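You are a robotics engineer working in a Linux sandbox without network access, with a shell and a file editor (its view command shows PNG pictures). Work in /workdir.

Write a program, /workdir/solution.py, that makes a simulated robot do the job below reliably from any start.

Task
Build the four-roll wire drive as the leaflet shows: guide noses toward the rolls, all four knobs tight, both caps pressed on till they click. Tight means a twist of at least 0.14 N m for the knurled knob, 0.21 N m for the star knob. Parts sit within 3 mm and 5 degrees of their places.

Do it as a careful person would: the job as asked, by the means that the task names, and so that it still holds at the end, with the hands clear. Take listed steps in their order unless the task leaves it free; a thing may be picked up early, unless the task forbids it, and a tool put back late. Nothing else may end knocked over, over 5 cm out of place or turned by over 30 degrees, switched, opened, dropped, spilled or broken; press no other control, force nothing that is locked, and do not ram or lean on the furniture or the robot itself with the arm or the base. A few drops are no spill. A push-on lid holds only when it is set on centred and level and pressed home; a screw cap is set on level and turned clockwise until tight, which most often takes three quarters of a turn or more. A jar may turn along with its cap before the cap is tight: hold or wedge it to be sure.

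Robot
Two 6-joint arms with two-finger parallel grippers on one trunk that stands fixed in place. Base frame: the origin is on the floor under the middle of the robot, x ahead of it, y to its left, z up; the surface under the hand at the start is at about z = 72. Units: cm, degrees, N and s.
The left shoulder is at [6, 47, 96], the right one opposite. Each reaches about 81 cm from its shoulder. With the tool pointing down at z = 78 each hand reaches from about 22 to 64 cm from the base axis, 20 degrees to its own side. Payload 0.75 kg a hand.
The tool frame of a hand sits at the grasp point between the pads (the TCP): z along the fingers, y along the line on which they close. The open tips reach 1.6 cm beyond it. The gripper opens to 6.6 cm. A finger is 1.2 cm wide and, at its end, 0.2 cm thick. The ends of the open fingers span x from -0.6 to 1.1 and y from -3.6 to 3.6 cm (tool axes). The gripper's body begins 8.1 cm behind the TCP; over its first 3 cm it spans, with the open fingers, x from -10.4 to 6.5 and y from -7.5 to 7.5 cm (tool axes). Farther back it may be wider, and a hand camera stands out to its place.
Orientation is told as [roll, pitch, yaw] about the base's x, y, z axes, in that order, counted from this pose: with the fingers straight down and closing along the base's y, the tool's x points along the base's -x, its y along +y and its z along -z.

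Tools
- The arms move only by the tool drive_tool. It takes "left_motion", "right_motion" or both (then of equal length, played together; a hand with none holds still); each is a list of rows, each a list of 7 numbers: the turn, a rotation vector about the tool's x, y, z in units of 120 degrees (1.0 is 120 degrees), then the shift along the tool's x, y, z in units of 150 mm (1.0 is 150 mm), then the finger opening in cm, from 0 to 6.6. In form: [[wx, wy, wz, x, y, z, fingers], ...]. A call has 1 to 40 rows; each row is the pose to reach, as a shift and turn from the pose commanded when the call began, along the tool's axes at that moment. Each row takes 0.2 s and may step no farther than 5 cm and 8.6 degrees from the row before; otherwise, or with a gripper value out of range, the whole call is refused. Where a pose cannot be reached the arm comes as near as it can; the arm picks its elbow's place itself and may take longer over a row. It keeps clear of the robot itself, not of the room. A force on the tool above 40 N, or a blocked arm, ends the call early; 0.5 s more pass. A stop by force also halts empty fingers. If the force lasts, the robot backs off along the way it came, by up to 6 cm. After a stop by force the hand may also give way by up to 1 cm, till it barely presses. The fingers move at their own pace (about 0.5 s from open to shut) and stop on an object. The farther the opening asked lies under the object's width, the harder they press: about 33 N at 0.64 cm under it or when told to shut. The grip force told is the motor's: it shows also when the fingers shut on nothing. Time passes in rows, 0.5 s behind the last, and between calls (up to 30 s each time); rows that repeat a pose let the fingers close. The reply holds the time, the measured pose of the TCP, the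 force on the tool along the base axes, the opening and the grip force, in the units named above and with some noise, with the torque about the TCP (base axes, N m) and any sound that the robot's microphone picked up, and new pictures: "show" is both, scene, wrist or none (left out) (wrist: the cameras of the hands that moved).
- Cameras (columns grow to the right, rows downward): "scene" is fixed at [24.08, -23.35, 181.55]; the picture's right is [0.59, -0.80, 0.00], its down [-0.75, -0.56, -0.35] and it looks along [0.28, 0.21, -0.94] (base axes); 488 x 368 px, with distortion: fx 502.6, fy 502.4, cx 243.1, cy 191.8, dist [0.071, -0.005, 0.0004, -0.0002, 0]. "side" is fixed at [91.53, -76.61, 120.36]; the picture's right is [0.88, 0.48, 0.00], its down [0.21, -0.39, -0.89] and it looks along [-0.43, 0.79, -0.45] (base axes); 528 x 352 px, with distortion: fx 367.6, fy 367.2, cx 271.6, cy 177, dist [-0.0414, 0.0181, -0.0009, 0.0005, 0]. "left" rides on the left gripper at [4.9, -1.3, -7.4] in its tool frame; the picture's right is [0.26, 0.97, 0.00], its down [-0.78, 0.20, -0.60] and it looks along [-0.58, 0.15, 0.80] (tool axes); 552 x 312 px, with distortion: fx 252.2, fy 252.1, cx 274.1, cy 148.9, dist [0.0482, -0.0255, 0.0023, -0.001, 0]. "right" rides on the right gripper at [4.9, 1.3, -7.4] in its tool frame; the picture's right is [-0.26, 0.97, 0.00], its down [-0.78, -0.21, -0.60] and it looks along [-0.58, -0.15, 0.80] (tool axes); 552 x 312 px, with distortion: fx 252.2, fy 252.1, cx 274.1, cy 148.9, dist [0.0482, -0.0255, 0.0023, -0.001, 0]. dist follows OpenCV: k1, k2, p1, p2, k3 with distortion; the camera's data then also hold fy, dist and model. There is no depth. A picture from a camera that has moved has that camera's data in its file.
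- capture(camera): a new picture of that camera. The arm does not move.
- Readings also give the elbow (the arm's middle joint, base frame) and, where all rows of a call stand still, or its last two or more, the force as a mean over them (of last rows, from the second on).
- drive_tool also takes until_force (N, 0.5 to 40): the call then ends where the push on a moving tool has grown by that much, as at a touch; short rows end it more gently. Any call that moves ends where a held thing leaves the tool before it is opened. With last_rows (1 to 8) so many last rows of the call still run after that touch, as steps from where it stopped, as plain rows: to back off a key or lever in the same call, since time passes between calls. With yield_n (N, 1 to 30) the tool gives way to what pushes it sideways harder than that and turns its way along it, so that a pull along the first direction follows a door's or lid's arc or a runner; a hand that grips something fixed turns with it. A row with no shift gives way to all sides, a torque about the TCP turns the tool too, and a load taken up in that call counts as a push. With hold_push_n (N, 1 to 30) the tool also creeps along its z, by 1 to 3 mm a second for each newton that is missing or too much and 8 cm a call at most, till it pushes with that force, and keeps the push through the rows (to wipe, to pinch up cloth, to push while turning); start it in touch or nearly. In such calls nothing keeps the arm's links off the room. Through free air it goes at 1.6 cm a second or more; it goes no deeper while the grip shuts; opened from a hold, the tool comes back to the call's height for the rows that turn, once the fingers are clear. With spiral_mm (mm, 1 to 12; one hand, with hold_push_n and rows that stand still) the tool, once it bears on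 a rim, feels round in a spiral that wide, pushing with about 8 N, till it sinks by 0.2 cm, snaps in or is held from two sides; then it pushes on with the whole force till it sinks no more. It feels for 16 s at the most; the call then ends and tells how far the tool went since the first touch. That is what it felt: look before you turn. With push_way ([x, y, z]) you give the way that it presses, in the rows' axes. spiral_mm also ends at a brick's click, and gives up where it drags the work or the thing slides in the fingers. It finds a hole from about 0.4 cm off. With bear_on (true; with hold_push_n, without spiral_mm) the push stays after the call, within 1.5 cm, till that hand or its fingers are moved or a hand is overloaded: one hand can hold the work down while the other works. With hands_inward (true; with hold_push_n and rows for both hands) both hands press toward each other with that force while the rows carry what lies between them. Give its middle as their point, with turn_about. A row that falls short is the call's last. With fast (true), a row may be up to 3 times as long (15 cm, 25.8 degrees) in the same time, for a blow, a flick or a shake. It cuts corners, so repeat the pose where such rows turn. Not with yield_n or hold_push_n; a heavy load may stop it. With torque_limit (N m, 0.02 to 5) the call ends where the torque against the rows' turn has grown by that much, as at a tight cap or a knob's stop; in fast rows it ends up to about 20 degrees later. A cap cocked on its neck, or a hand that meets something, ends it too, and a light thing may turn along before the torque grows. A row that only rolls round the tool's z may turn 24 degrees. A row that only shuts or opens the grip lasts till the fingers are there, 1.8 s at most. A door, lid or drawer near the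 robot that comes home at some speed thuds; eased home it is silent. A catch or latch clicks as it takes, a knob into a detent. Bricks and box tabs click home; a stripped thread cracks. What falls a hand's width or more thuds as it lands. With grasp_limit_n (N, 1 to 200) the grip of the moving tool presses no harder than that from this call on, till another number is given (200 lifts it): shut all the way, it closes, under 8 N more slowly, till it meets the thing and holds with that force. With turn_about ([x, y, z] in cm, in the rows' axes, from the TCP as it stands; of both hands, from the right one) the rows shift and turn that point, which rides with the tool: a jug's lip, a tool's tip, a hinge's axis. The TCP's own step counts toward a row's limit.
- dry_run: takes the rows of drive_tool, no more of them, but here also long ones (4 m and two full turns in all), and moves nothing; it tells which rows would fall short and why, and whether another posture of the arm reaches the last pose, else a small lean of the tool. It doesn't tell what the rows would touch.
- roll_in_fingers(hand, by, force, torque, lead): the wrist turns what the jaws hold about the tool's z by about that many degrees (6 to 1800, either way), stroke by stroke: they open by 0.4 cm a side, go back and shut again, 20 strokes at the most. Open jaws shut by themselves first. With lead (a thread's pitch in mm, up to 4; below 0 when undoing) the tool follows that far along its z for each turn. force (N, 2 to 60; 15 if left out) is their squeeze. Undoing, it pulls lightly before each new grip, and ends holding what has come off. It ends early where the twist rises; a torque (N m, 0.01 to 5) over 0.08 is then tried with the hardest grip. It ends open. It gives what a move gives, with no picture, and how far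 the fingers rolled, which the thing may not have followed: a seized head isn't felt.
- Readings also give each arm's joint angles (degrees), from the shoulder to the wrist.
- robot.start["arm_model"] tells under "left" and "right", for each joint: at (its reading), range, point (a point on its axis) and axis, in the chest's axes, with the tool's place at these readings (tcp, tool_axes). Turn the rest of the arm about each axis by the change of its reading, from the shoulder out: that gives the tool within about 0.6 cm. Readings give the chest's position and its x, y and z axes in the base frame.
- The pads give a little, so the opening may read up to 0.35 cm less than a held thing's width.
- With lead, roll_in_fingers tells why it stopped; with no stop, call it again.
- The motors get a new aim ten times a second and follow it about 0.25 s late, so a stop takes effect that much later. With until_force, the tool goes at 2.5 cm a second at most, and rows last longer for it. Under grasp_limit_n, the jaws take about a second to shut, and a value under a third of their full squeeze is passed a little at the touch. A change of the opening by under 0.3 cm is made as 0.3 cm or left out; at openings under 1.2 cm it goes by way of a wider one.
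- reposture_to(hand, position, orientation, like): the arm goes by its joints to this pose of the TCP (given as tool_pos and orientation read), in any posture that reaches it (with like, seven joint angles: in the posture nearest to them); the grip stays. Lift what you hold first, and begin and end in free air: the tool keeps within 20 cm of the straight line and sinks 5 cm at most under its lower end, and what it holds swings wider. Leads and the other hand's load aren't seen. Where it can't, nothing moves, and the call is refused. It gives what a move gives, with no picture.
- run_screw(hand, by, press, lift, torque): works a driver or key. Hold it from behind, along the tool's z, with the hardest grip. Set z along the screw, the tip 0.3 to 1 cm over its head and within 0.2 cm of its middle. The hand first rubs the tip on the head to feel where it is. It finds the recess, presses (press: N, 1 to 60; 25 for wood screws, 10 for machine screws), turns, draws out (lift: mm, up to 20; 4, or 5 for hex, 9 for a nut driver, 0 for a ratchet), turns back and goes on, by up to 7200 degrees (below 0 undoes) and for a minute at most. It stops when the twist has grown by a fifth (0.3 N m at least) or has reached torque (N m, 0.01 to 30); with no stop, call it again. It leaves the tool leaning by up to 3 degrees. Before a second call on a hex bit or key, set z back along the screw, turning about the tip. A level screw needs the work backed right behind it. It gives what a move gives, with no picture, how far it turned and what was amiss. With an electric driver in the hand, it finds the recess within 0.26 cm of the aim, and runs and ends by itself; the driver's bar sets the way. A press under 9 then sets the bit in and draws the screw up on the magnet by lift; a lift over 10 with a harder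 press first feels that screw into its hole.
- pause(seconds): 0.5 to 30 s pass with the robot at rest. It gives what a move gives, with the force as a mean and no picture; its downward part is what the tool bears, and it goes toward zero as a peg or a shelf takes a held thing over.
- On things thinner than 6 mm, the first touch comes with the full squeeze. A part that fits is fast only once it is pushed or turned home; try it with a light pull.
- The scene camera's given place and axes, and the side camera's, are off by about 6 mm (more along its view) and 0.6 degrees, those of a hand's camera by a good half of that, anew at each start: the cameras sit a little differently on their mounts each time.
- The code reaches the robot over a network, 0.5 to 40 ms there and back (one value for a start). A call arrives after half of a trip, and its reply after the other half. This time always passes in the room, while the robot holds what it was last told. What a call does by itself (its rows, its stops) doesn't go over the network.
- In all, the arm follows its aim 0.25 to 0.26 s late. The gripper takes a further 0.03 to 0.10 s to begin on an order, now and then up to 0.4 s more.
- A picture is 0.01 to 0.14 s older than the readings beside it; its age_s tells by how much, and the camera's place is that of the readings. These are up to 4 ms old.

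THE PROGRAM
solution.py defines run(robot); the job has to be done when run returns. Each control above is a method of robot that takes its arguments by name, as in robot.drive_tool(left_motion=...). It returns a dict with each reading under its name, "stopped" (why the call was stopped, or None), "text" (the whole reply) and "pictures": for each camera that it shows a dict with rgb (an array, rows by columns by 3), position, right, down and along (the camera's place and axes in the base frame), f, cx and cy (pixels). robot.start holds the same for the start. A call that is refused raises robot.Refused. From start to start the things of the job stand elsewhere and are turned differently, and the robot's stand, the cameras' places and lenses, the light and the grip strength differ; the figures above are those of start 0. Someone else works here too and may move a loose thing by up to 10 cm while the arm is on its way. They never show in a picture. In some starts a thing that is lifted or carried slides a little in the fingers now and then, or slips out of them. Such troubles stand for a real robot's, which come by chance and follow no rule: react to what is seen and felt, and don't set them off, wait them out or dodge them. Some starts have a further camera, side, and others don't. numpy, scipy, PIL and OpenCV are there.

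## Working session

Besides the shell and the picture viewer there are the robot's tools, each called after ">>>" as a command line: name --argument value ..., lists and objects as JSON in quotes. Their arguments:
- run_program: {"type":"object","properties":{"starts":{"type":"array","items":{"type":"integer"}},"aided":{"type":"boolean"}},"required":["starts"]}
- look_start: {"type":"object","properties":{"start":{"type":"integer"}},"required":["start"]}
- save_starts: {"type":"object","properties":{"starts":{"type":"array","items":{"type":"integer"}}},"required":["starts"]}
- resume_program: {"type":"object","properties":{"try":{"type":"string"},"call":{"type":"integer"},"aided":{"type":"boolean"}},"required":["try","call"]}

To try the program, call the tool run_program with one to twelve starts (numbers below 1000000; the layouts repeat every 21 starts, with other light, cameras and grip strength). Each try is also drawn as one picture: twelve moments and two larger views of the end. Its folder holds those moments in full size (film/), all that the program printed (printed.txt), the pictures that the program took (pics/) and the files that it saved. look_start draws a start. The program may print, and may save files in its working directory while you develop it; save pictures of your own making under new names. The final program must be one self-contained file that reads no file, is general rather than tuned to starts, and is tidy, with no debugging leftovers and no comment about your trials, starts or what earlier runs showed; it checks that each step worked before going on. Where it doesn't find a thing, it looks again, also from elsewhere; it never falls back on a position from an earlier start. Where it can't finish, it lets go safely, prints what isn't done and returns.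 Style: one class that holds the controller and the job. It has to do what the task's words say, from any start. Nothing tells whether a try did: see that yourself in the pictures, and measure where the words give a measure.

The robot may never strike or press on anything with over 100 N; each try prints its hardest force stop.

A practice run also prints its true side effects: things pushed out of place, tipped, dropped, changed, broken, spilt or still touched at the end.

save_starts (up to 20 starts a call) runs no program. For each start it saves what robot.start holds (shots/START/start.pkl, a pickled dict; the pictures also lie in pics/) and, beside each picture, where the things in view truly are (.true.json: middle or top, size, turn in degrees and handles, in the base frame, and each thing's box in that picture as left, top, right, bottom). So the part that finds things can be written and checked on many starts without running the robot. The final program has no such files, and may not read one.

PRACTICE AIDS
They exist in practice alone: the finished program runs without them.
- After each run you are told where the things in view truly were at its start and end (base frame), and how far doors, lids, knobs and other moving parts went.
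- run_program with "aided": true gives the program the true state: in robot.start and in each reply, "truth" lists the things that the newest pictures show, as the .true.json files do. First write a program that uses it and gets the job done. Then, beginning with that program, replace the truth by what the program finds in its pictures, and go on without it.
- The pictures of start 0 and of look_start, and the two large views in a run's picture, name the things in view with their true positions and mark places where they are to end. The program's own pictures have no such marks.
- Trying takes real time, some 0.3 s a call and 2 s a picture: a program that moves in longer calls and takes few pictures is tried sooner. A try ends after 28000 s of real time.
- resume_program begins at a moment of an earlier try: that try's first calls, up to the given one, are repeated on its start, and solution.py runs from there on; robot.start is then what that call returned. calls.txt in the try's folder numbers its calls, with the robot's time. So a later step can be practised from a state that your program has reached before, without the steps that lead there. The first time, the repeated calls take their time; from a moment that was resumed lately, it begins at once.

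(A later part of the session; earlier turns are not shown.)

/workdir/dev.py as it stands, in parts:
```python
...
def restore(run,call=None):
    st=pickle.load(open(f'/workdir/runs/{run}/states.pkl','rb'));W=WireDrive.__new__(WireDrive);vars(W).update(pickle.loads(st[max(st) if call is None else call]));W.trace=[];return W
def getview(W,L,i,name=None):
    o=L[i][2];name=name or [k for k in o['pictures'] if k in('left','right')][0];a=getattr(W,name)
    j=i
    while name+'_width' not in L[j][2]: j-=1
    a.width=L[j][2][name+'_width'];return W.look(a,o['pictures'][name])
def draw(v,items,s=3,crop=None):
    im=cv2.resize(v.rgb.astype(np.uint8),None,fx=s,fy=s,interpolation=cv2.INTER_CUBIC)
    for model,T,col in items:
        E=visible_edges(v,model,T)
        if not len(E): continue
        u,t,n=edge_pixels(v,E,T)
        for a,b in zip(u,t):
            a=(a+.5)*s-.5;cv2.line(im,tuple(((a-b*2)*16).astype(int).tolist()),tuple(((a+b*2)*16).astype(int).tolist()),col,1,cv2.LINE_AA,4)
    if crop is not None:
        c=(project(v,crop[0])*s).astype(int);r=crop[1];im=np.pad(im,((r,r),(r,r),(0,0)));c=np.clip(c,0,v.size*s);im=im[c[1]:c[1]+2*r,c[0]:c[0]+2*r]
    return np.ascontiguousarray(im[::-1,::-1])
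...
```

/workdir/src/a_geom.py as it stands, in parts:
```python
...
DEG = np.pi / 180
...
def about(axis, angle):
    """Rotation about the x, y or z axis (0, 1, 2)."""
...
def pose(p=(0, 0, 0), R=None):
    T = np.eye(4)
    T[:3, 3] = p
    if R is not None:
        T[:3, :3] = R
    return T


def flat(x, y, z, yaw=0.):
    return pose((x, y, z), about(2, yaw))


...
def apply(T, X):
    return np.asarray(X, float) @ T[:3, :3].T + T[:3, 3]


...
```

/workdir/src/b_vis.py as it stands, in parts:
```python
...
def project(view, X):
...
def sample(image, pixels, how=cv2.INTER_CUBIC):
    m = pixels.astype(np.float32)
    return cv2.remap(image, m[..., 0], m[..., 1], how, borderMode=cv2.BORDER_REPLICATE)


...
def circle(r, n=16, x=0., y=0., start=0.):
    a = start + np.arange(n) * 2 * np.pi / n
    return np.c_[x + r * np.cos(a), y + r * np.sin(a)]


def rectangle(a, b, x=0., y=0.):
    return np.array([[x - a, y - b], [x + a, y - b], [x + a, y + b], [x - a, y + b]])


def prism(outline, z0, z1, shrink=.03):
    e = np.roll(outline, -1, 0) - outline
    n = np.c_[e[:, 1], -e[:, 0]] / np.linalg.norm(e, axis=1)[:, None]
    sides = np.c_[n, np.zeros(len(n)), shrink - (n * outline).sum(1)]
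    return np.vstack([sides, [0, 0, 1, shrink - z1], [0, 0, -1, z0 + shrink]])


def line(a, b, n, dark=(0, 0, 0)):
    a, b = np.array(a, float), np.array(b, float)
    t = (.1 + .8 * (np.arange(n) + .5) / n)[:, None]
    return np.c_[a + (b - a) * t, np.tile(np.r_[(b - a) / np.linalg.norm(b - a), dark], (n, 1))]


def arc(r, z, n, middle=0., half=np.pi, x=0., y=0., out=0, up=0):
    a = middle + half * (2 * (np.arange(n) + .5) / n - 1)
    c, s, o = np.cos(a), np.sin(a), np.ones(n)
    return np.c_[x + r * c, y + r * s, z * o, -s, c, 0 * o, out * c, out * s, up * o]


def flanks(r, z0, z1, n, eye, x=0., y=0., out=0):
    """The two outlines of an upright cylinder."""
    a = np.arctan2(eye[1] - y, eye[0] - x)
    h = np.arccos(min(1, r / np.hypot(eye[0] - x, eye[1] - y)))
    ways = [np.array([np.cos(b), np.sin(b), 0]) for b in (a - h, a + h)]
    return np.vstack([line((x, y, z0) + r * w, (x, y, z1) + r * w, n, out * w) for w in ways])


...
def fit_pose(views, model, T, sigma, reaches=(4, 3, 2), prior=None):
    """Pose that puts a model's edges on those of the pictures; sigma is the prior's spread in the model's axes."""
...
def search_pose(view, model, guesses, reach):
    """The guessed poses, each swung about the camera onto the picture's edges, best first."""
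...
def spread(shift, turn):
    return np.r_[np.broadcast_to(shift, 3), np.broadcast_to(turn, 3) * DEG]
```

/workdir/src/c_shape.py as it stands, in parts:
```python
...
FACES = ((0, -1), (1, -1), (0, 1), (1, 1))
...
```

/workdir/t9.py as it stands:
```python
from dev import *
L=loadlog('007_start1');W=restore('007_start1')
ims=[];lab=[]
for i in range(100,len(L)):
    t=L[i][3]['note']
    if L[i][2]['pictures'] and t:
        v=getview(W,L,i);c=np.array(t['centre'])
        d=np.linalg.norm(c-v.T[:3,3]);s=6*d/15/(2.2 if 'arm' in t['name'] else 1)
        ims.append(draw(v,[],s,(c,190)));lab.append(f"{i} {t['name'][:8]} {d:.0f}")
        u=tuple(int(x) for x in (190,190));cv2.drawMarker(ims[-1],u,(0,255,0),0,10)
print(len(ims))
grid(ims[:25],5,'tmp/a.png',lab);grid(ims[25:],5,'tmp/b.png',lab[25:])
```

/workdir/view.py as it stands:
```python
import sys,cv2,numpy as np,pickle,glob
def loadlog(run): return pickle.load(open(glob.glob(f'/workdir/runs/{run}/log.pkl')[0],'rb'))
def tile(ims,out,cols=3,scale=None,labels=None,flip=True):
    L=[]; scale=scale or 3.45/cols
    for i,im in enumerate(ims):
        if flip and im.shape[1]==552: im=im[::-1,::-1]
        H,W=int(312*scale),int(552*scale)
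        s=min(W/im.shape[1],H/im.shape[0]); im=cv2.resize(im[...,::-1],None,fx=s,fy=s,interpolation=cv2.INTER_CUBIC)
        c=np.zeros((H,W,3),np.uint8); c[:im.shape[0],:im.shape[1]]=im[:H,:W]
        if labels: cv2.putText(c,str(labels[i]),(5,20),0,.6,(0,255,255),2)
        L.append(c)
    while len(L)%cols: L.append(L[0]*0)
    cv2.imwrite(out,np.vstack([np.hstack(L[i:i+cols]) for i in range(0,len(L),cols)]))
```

View /workdir/tmp/a.png

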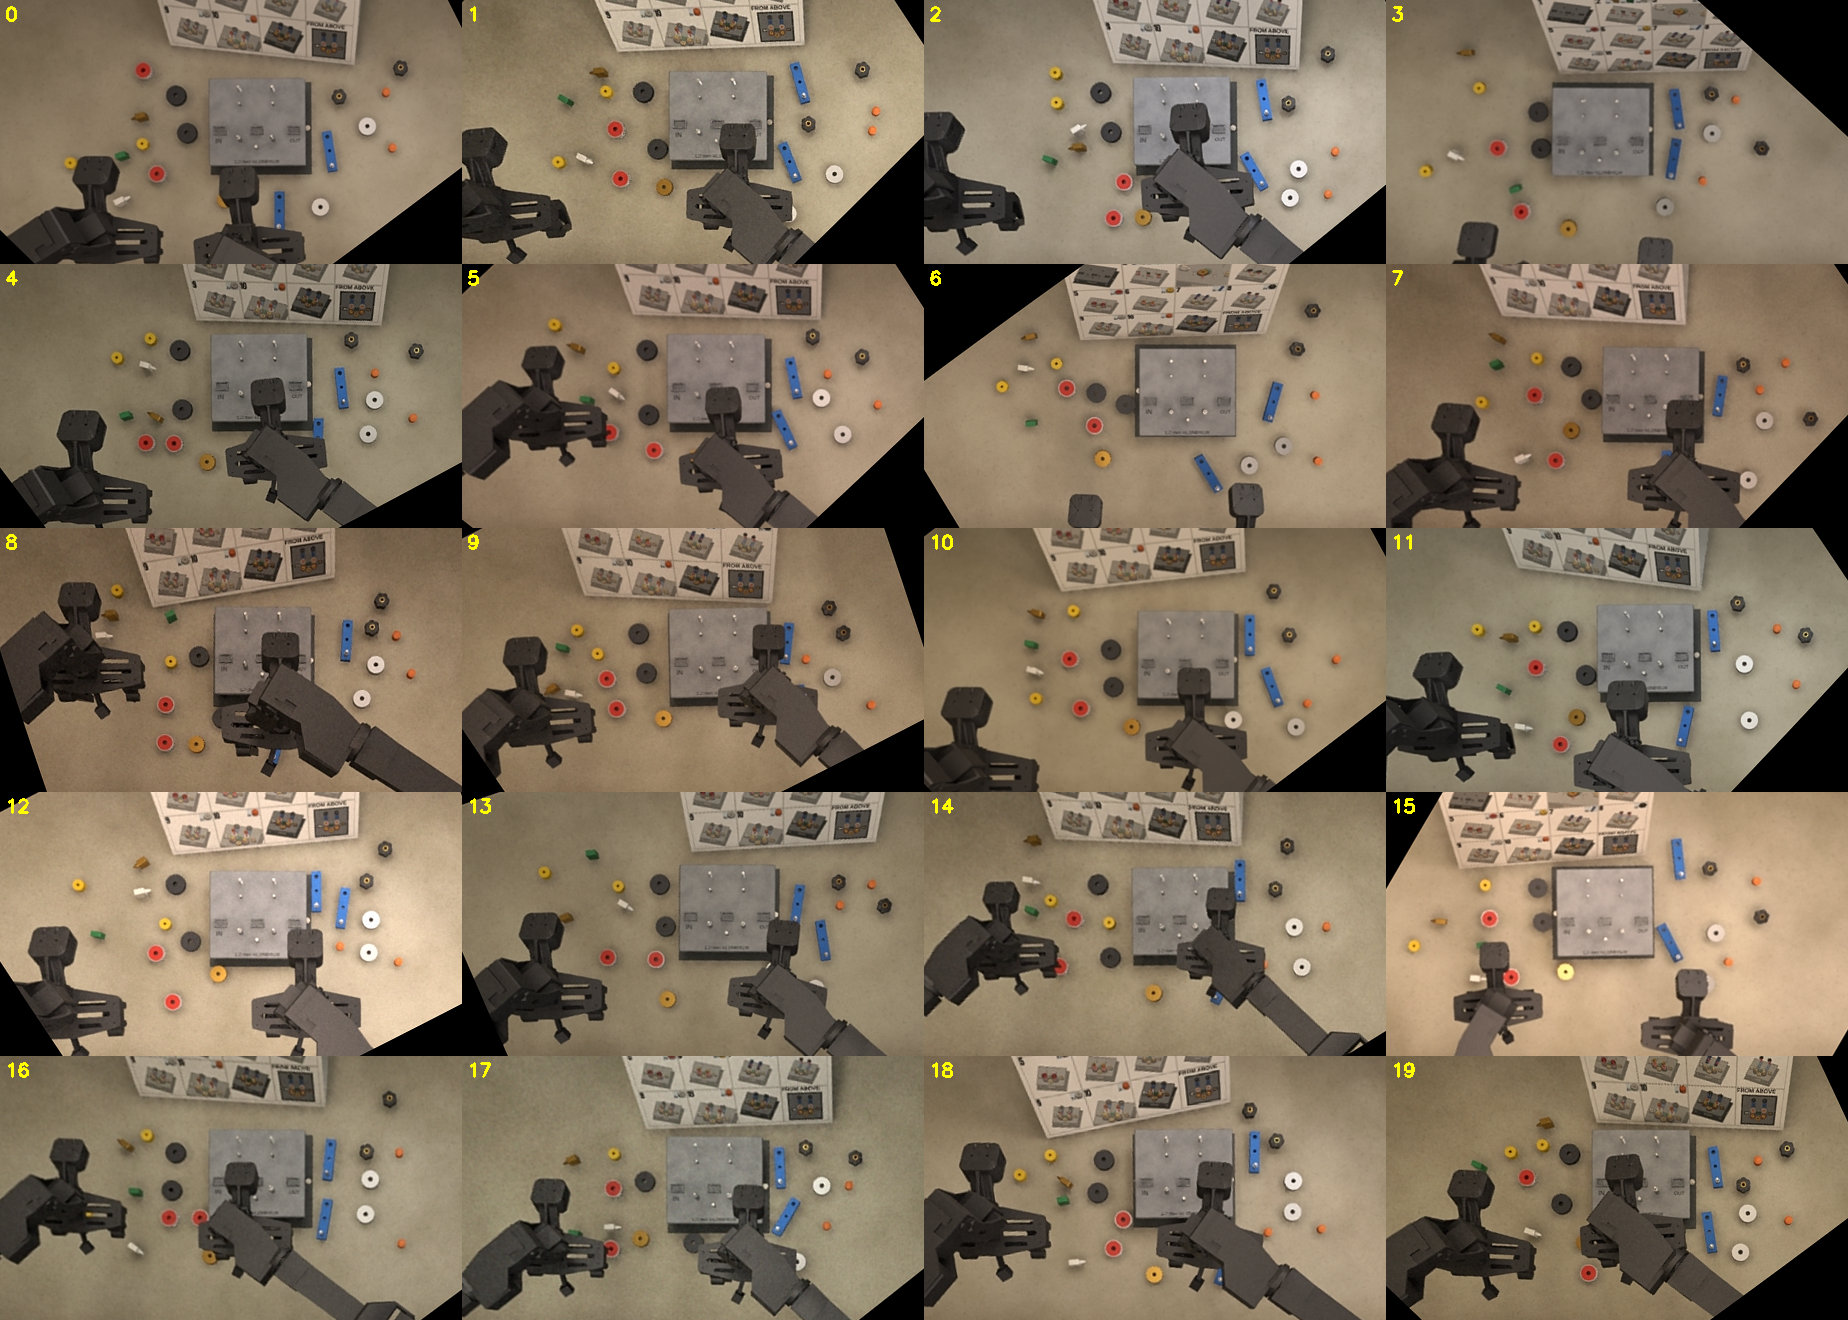

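View /workdir/tmp/b.png

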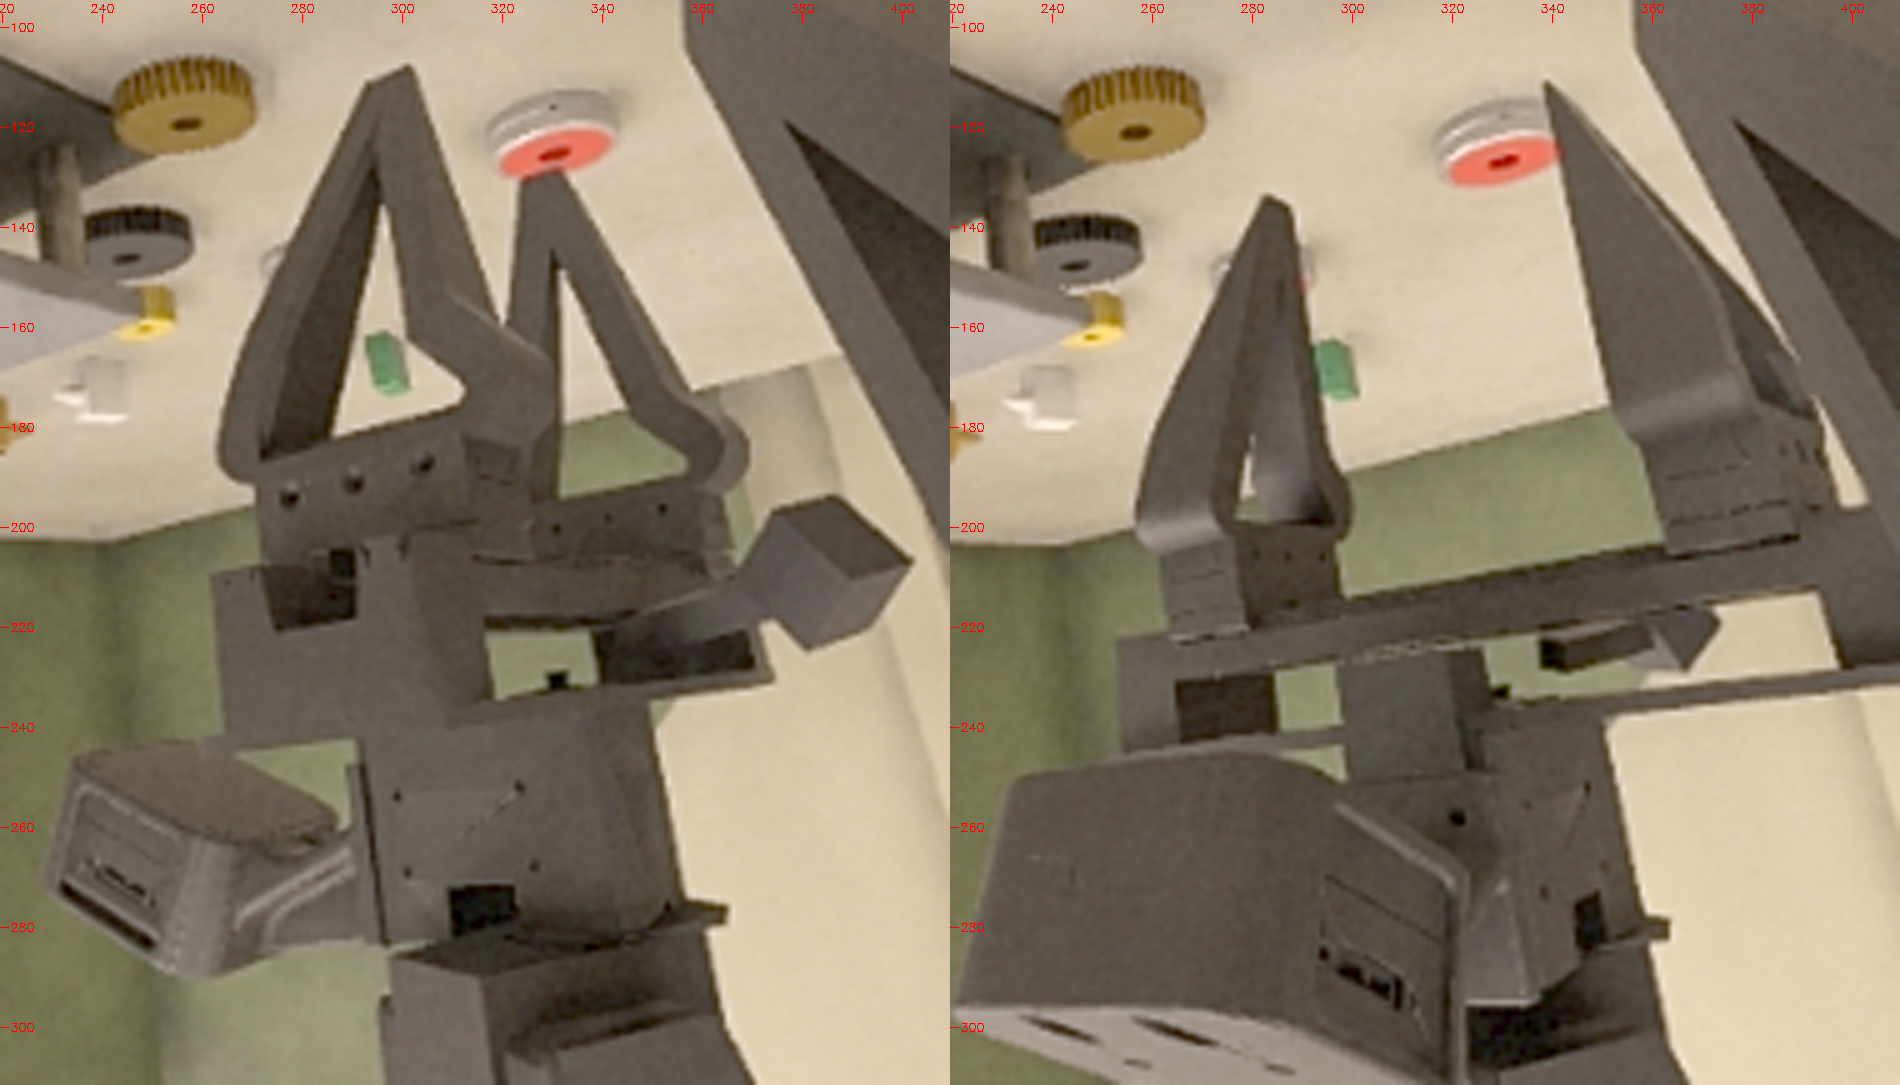

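```bash
cd /workdir; rm tmp/a.png tmp/b.png; sed -i 's/c=np.clip(c,0,v.size\*s);/c=np.clip(c,0,v.size*s).astype(int);/' dev.py; sed -i 's/(c,190)/(c,150)/; s/(190,190)/(150,150)/; s/s=6\*d/s=3.6*d/; s/grid(ims\[:25\],5.*/grid(ims[:48],6,"tmp\/a.png",lab)/' t9.py; python t9.py; python -c "
import cv2;print(cv2.imread('/workdir/tmp/a.png').shape)"
```

```text
50
(2400, 1800, 3)
```

View /workdir/tmp/a.png

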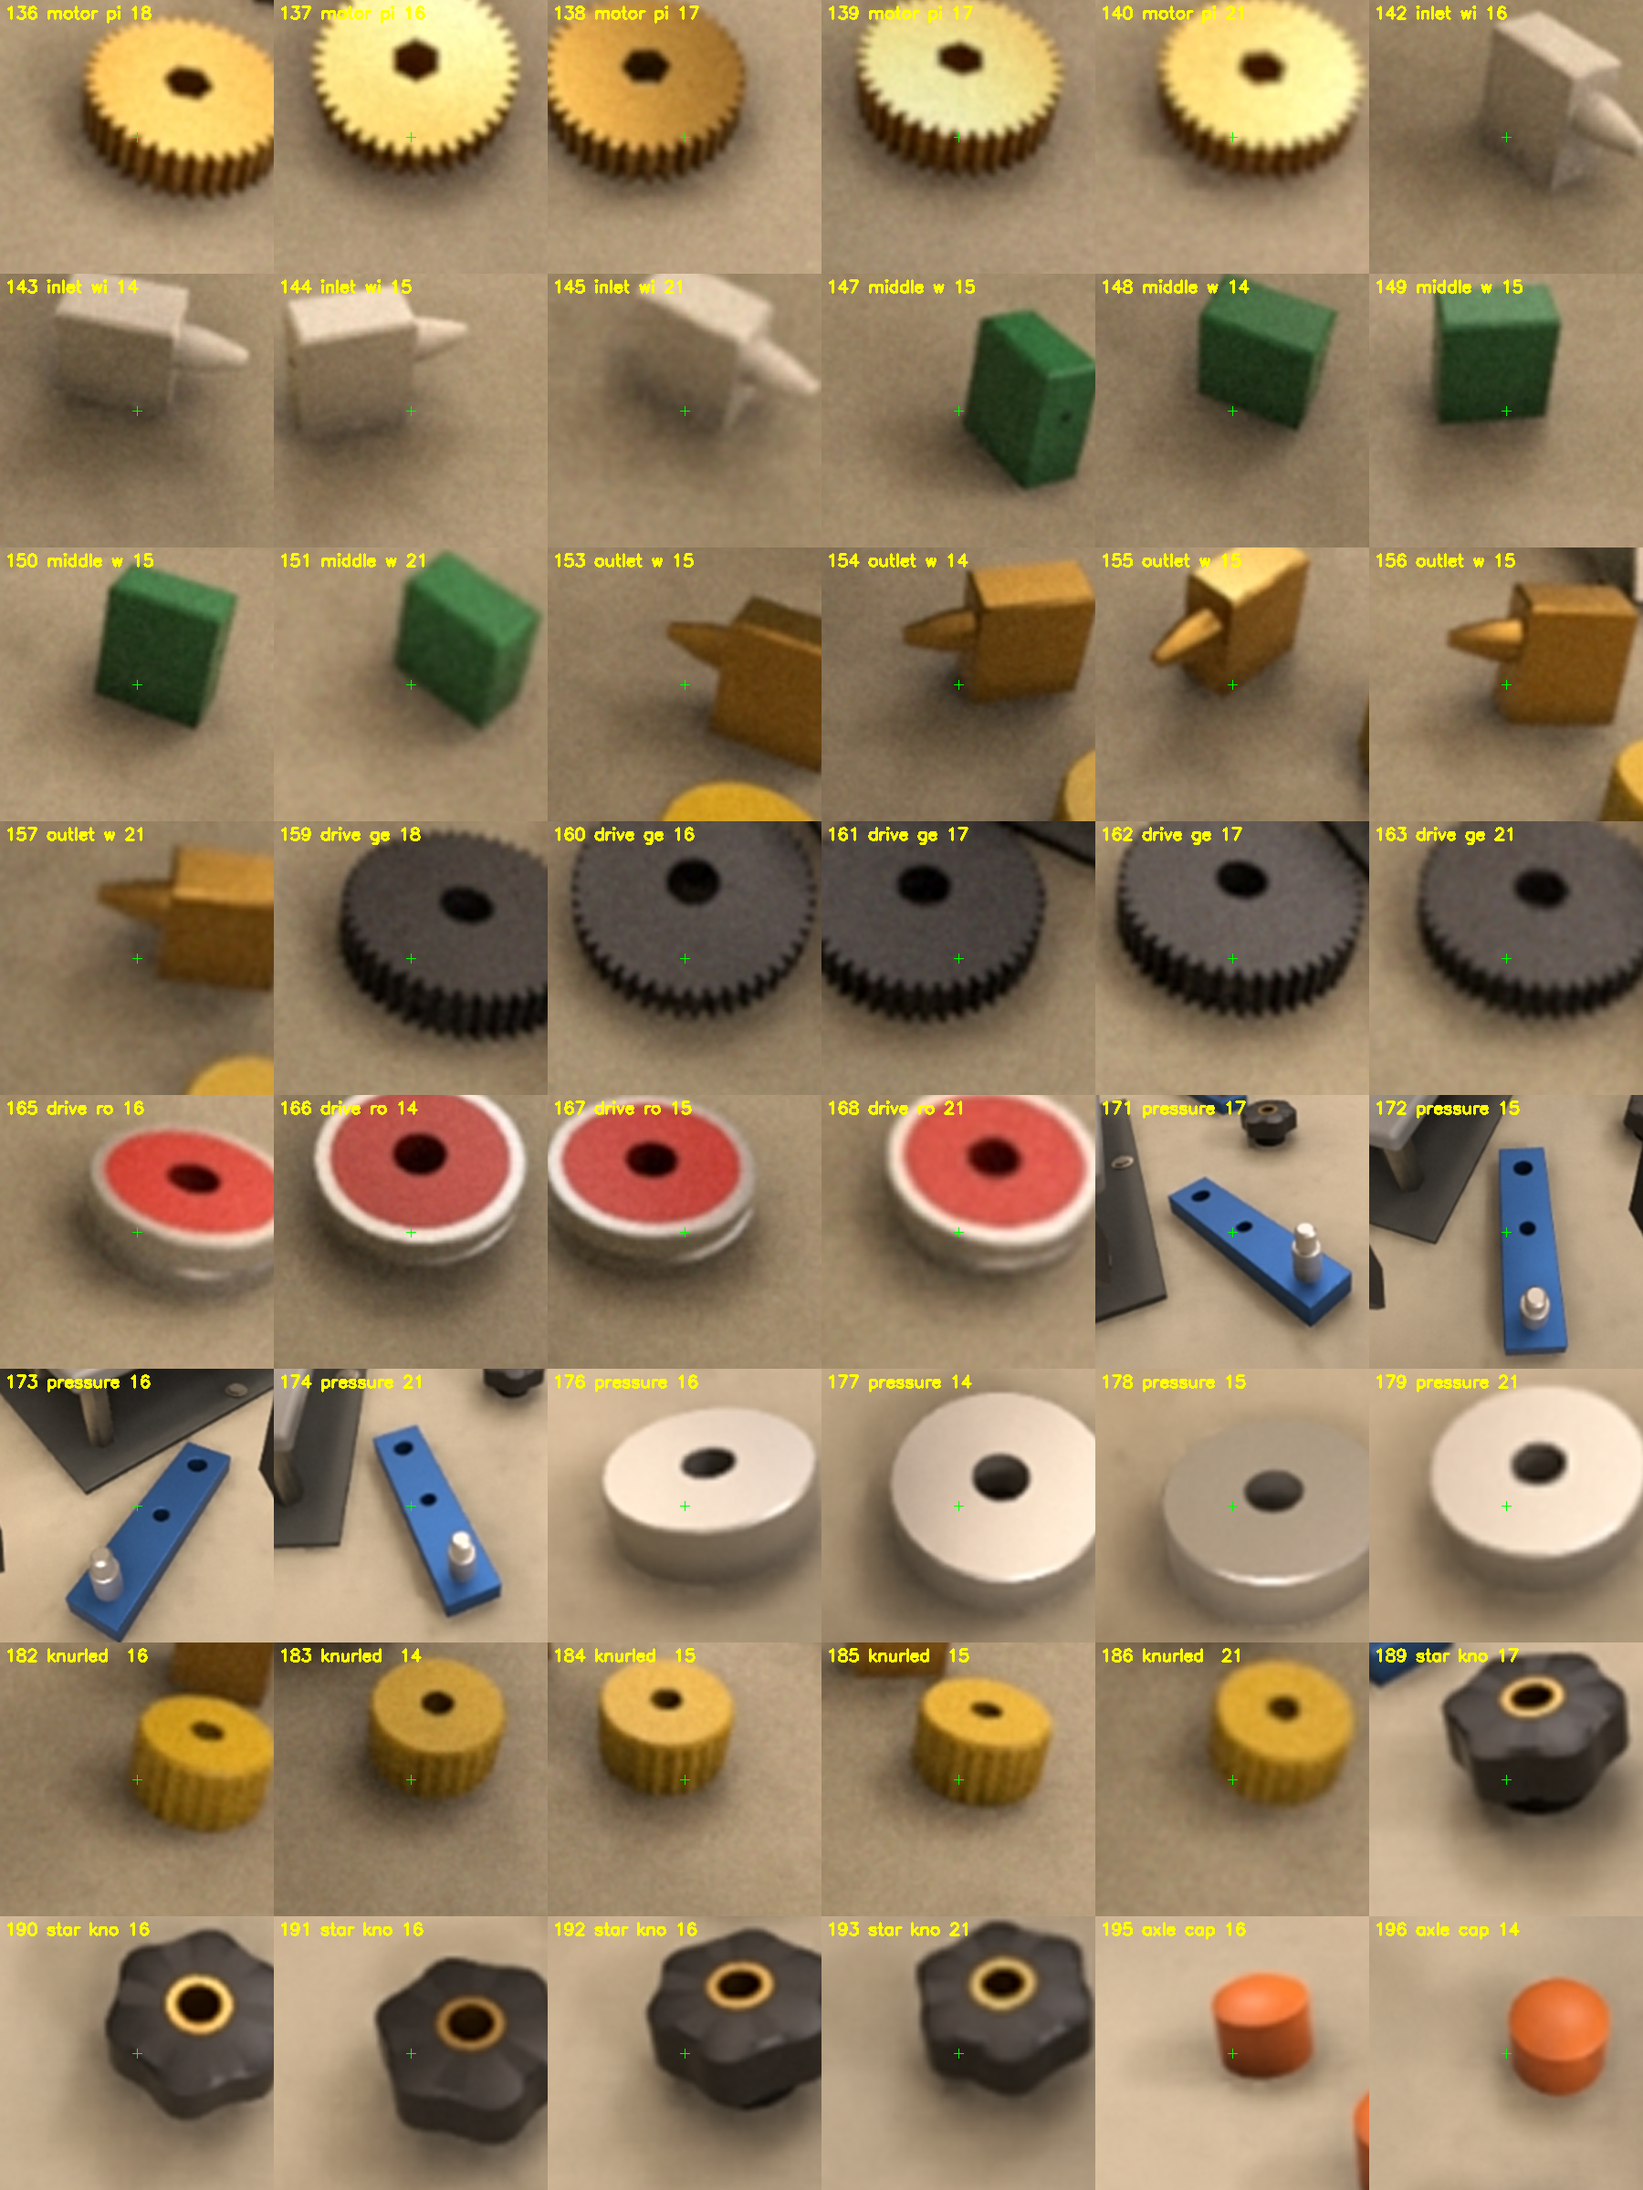

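```bash
cd /workdir; cat > pp.py <<'E'
from dev import *
def box_edges(eye, outline, z0, z1, counts):
    E=[]
    facing=[(eye[axis]-outline[i,axis])*sign/np.linalg.norm(eye-(*outline[i],z1)) for i,(axis,sign) in enumerate(FACES)]
    for i in range(4):
        n=counts[i%2]
        E.append(line((*outline[i-1],z1),(*outline[i],z1),n))
        if facing[i]>.12: E.append(line((*outline[i-1],z0),(*outline[i],z0),n))
        if max(facing[i],facing[(i+1)%4])>.12: E.append(line((*outline[i],z0),(*outline[i],z1),counts[2]))
    return E
def toothed(tip,root,count,z,eye=None,out=0):
    P=np.empty((2*count,2));P[0::2]=circle(tip,count);P[1::2]=circle(root,count,start=np.pi/count)
    E=np.vstack([line((*P[i-1],z),(*P[i],z),1) for i in range(2*count)])
    return E
def near(eye,x=0,y=0): return np.arctan2(eye[1]-y,eye[0]-x)
def front(E,eye,lim=.3):
    return E[(E[:,:2]@eye[:2])>lim*np.linalg.norm(E[:,:2],axis=1)*np.linalg.norm(eye[:2])]
PAR=dict(
 pinion=dict(tip=1.8,root=1.55,h=1.0,hex=.49,ph=0.,N=34),
 gear=dict(tip=2.2,root=1.95,h=1.0,bore=.51,N=42),
 drive=dict(r=1.98,red=1.7,h=1.2,bore=.51,rb=1.98,zb=.03),
 press=dict(r=1.98,h=1.2,bore=.52,rb=1.98,zb=.03,rf=2.),
 knurl=dict(r=1.28,h=1.4,bore=.3,rb=1.28,zb=.03,rf=1.28),
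 star=dict(h=2.,bore=.33,ring=.55,r=1.48,amp=.12,z1=1.75,z0=.75,hub=.9),
 cap=dict(r=.9,z1=1.2,rb=.88,zb=.02,rf=.89),
 guide=dict(a=.59,b=1.09,h=2.58,zb=.02,nz=1.65,r0=.38,r1=.13,ny=2.4),
 arm=dict(x0=-1.1,x1=8.,b=1.09,h=.78,zb=.02,px=3.6,pr=.33,sx=6.9,sr=.4,ar=.5,ah=2.05,tr=.33,th=3.),
)
def model(kind,P=None):
    g=SimpleNamespace(**(P or PAR[{'inlet':'guide','outlet':'guide','middle':'guide'}.get(kind,kind)]))
    def f(eye):
        a=near(eye);S=[]
        if kind=='pinion':
            H=circle(g.hex,6);E=[line((*H[i-1],g.h),(*H[i],g.h),4,(-(H[i]+H[i-1])[0],-(H[i]+H[i-1])[1],0)) for i in range(6)]
            T=toothed(g.tip,g.root,g.N,g.h);R=about(2,g.ph);T[:,:3]=T[:,:3]@R.T;T[:,3:6]=T[:,3:6]@R.T
            E+=[T,front(T-np.r_[0,0,g.h,[0]*6],eye,.5)]
        elif kind=='gear':
            T=toothed(g.tip,g.root,g.N,g.h);E=[arc(g.bore,g.h,24,out=-1),T,front(T-np.r_[0,0,g.h,[0]*6],eye,.5)]
        elif kind=='drive': E=[arc(g.bore,g.h,20,out=-1),arc(g.red,g.h,32,out=-1),arc(g.r,g.h,24),arc(g.rb,g.zb,8,a,1.1)]
        elif kind=='press': E=[arc(g.bore,g.h,24,out=-1),arc(g.r,g.h,36),arc(g.rb,g.zb,10,a,1.2),flanks(g.rf,0,g.h,3,eye)]
        elif kind=='knurl': E=[arc(g.bore,g.h,16,out=-1),arc(g.r,g.h,28),arc(g.rb,g.zb,12,a,1.2),flanks(g.rf,0,g.h,4,eye)]
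        elif kind=='cap': E=[arc(g.r,g.z1,12,a,1.6),arc(g.rb,g.zb,12,a,1.3),flanks(g.rf,0,g.z1,5,eye),arc(g.r,g.z1+.0,8,a+np.pi,1.2)]
        elif kind=='star':
            t=np.arange(48)*np.pi/24;r=g.r+g.amp*np.cos(6*t);Q=np.c_[r*np.cos(t),r*np.sin(t)]
            T=np.vstack([line((*Q[i-1],g.z1),(*Q[i],g.z1),1) for i in range(48)])
            E=[arc(g.bore,g.h,14,out=-1),arc(g.ring,g.h,20,out=1),T,front(T-np.r_[0,0,g.z1-g.z0,[0]*6],eye,.3),arc(g.hub,0,6,a,1.)];S=[prism(circle(g.r-.1),g.z0,g.z1-.1,.1)]
        elif kind=='arm':
            O=rectangle((g.x1-g.x0)/2,g.b,(g.x1+g.x0)/2);E=box_edges(eye,O,g.zb,g.h,(4,12,1))
            E+=[arc(g.pr,g.h,12,x=g.px,out=-1),arc(g.sr,g.h,12,x=g.sx,out=-1),flanks(g.ar,g.h,g.ah,4,eye),arc(g.ar,g.h,6,a,1.2),flanks(g.tr,g.ah,g.th-.1,3,eye),arc(g.tr-.07,g.th,4,a+np.pi,1.)]
            S=[prism(circle(g.ar),g.h,g.ah),prism(circle(g.tr),g.ah,g.th)]
        else:
            O=rectangle(g.a,g.b);E=box_edges(eye,O,g.zb,g.h,(7,4,7));S=[prism(O,0,g.h,.05)]
            s={'inlet':-1,'outlet':1,'middle':0}[kind]
            if s:
                w=np.cross((0,1,0),eye-(0,0,g.nz));w/=np.linalg.norm(w)
                E+=[line((0,s*g.b,g.nz)+k*g.r0*w,(0,s*g.ny,g.nz)+k*g.r1*w,6) for k in (-1,1)]
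        return np.vstack(E),S
    return f
KIND={'motor pinion':'pinion','inlet wire guide':'inlet','middle wire guide':'middle','outlet wire guide':'outlet','drive gear':'gear','drive roll':'drive','pressure arm':'arm','pressure roll':'press','knurled knob':'knurl','star knob':'star','axle cap':'cap'}
def truepose(t):
    k=KIND[t['name']];T=flat(*t['centre'][:2],t['foot_top_z'][0],(t['yaw']+90)*DEG)
    return T@pose({'inlet':(0,.65,0),'outlet':(0,-.65,0),'arm':(-3.45,0,0)}.get(k,(0,0,0)))
E
cat > t10.py <<'E'
from pp import *
L=loadlog('007_start1');W=restore('007_start1')
G={}
for i in range(100,len(L)):
    t=L[i][3]['note']
    if L[i][2]['pictures'] and t: G.setdefault(KIND[t['name']],(t,[]))[1].append(getview(W,L,i))
# teeth count
for k,r,h in (('pinion',1.66,1.),('gear',2.06,1.)):
    t,V=G[k];v=V[1];T=truepose(t)
    m=lambda eye:(np.vstack([arc(.48,h,24,out=-1),arc(r,h,40)]),[])
    T=fit_pose([v],m,search_pose(v,m,[T],40)[0],spread((2,2,.3),.1)).T
    for rr in (r-.15,r-.08,r,r+.08,r+.15):
        s=sample(v.smooth,project(v,apply(T,np.c_[circle(rr,720),np.full(720,h)]))[None])[0].sum(1);F=abs(np.fft.rfft(s));print(k,rr,F[20:60].argmax()+20,F[20:60].max().round())
E
python t10.py
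```

```text
pinion 1.51 35 9615.0
pinion 1.5799999999999998 35 16700.0
pinion 1.66 35 14651.0
pinion 1.74 37 9184.0
pinion 1.8099999999999998 39 2990.0
gear 1.9100000000000001 42 2842.0
gear 1.98 42 6251.0
gear 2.06 42 6855.0
gear 2.14 44 4053.0
gear 2.21 44 2436.0
```

```bash
cd /workdir; ls; ls src; wc -l src/*; cat src/a_geom.py
```

```text
base.py
crop.py
dev.py
exp.py
kin.py
lib0.py
mk.py
mont.py
old
pics
pm.py
pp.py
runs
shots
solution.py
src
start0
t10.py
t2.py
t3.py
t5.py
t6.py
t7.py
t8.py
t9.py
tmp
view.py
vis.py
a_geom.py
b_vis.py
c_shape.py
e_core.py
x_dev.py
  116 src/a_geom.py
  191 src/b_vis.py
   68 src/c_shape.py
  272 src/e_core.py
   31 src/x_dev.py
  678 total
"""Builds the four-roll wire drive with two soft arms and their hand cameras."""
import time
from types import SimpleNamespace

import cv2
import numpy as np
from scipy.optimize import least_squares
from scipy.spatial import ConvexHull
from scipy.spatial.transform import Rotation

DEG = np.pi / 180
UP = np.array([0, 0, 1.])
DOWN_AXES = np.diag([-1., 1, -1])
LINK_TO_TOOL = np.array([[0, 0, 1.], [0, 1, 0], [-1, 0, 0]])
TABLE = 72.


# ---------------------------------------------------------------- poses and arm kinematics

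def about(axis, angle):
    """Rotation about the x, y or z axis (0, 1, 2)."""
    i, j = (axis + 1) % 3, (axis + 2) % 3
    R = np.eye(3)
    R[i, i] = R[j, j] = np.cos(angle)
    R[j, i] = np.sin(angle)
    R[i, j] = -R[j, i]
    return R


def pose(p=(0, 0, 0), R=None):
    T = np.eye(4)
    T[:3, 3] = p
    if R is not None:
        T[:3, :3] = R
    return T


def flat(x, y, z, yaw=0.):
    return pose((x, y, z), about(2, yaw))


def inv(T):
    return pose(-T[:3, :3].T @ T[:3, 3], T[:3, :3].T)


def apply(T, X):
    return np.asarray(X, float) @ T[:3, :3].T + T[:3, 3]


def lifted(T, dz):
    return pose((0, 0, dz)) @ T


def step(d):
    """Pose of a six-vector: shift and rotation vector."""
    return pose(d[:3], Rotation.from_rotvec(d[3:]).as_matrix())


def gap(A, B):
    """Six-vector from pose A to pose B, in A's axes."""
    D = inv(A) @ B
    return np.r_[D[:3, 3], Rotation.from_matrix(D[:3, :3]).as_rotvec()]


def blend(A, B, t):
    return A @ step(gap(A, B) * t)


def yaw_of(T):
    return np.arctan2(T[1, 0] - T[0, 1], T[0, 0] + T[1, 1])


def wrap(angle, period=2 * np.pi):
    return (angle + period / 2) % period - period / 2


def hand_axes(heading, tilt):
    """Tool axes with the fingers closing level and leaning forward along the heading."""
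    return about(2, heading) @ about(1, -tilt) @ DOWN_AXES


def forward(arm, q, jacobian=False):
    """Tool pose for waist, shoulder, elbow, forearm roll, wrist pitch and tool roll."""
    R, p, axes, points = np.eye(3), arm.shoulder, [], []
    for axis, angle, length in zip((2, 1, 1, 0, 1, 0), q, arm.links):
        axes.append(R[:, axis])
        points.append(p)
        R = R @ about(axis, angle)
        p = p + R[:, 0] * length
    T = pose(p, R @ LINK_TO_TOOL)
    if not jacobian:
        return T
    return T, np.vstack([np.cross(axes, p - np.array(points)).T, np.transpose(axes)])


def inverse(arm, T):
    """Elbow-up joint angles for a tool pose; out of reach, the elbow comes out straight."""
    _, upper, fore, _, _, hand = arm.links
    d = T[:3, 3] - hand * T[:3, 2] - arm.shoulder
    D = np.linalg.norm(d)
    waist = np.arctan2(d[1], d[0])
    elbow = np.arccos(np.clip((D * D - upper ** 2 - fore ** 2) / (2 * upper * fore), -1, 1))
    shoulder = -np.arcsin(d[2] / D) - np.arctan2(fore * np.sin(elbow), upper + fore * np.cos(elbow))
    M = (about(2, waist) @ about(1, shoulder + elbow)).T @ T[:3, :3] @ LINK_TO_TOOL.T
    return np.array([waist, shoulder, elbow, np.arctan2(M[1, 0], -M[2, 0]),
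                     np.arccos(np.clip(M[0, 0], -1, 1)), np.arctan2(M[0, 1], M[0, 2])])


def read_pose(reply, name):
    R = Rotation.from_euler('xyz', reply[name + '_orientation'], degrees=True).as_matrix()
    return pose(reply[name + '_tool_pos'], R @ DOWN_AXES)


def ease(n):
    t = np.arange(1, n + 1) / n
    return t * t * (3 - 2 * t)
```

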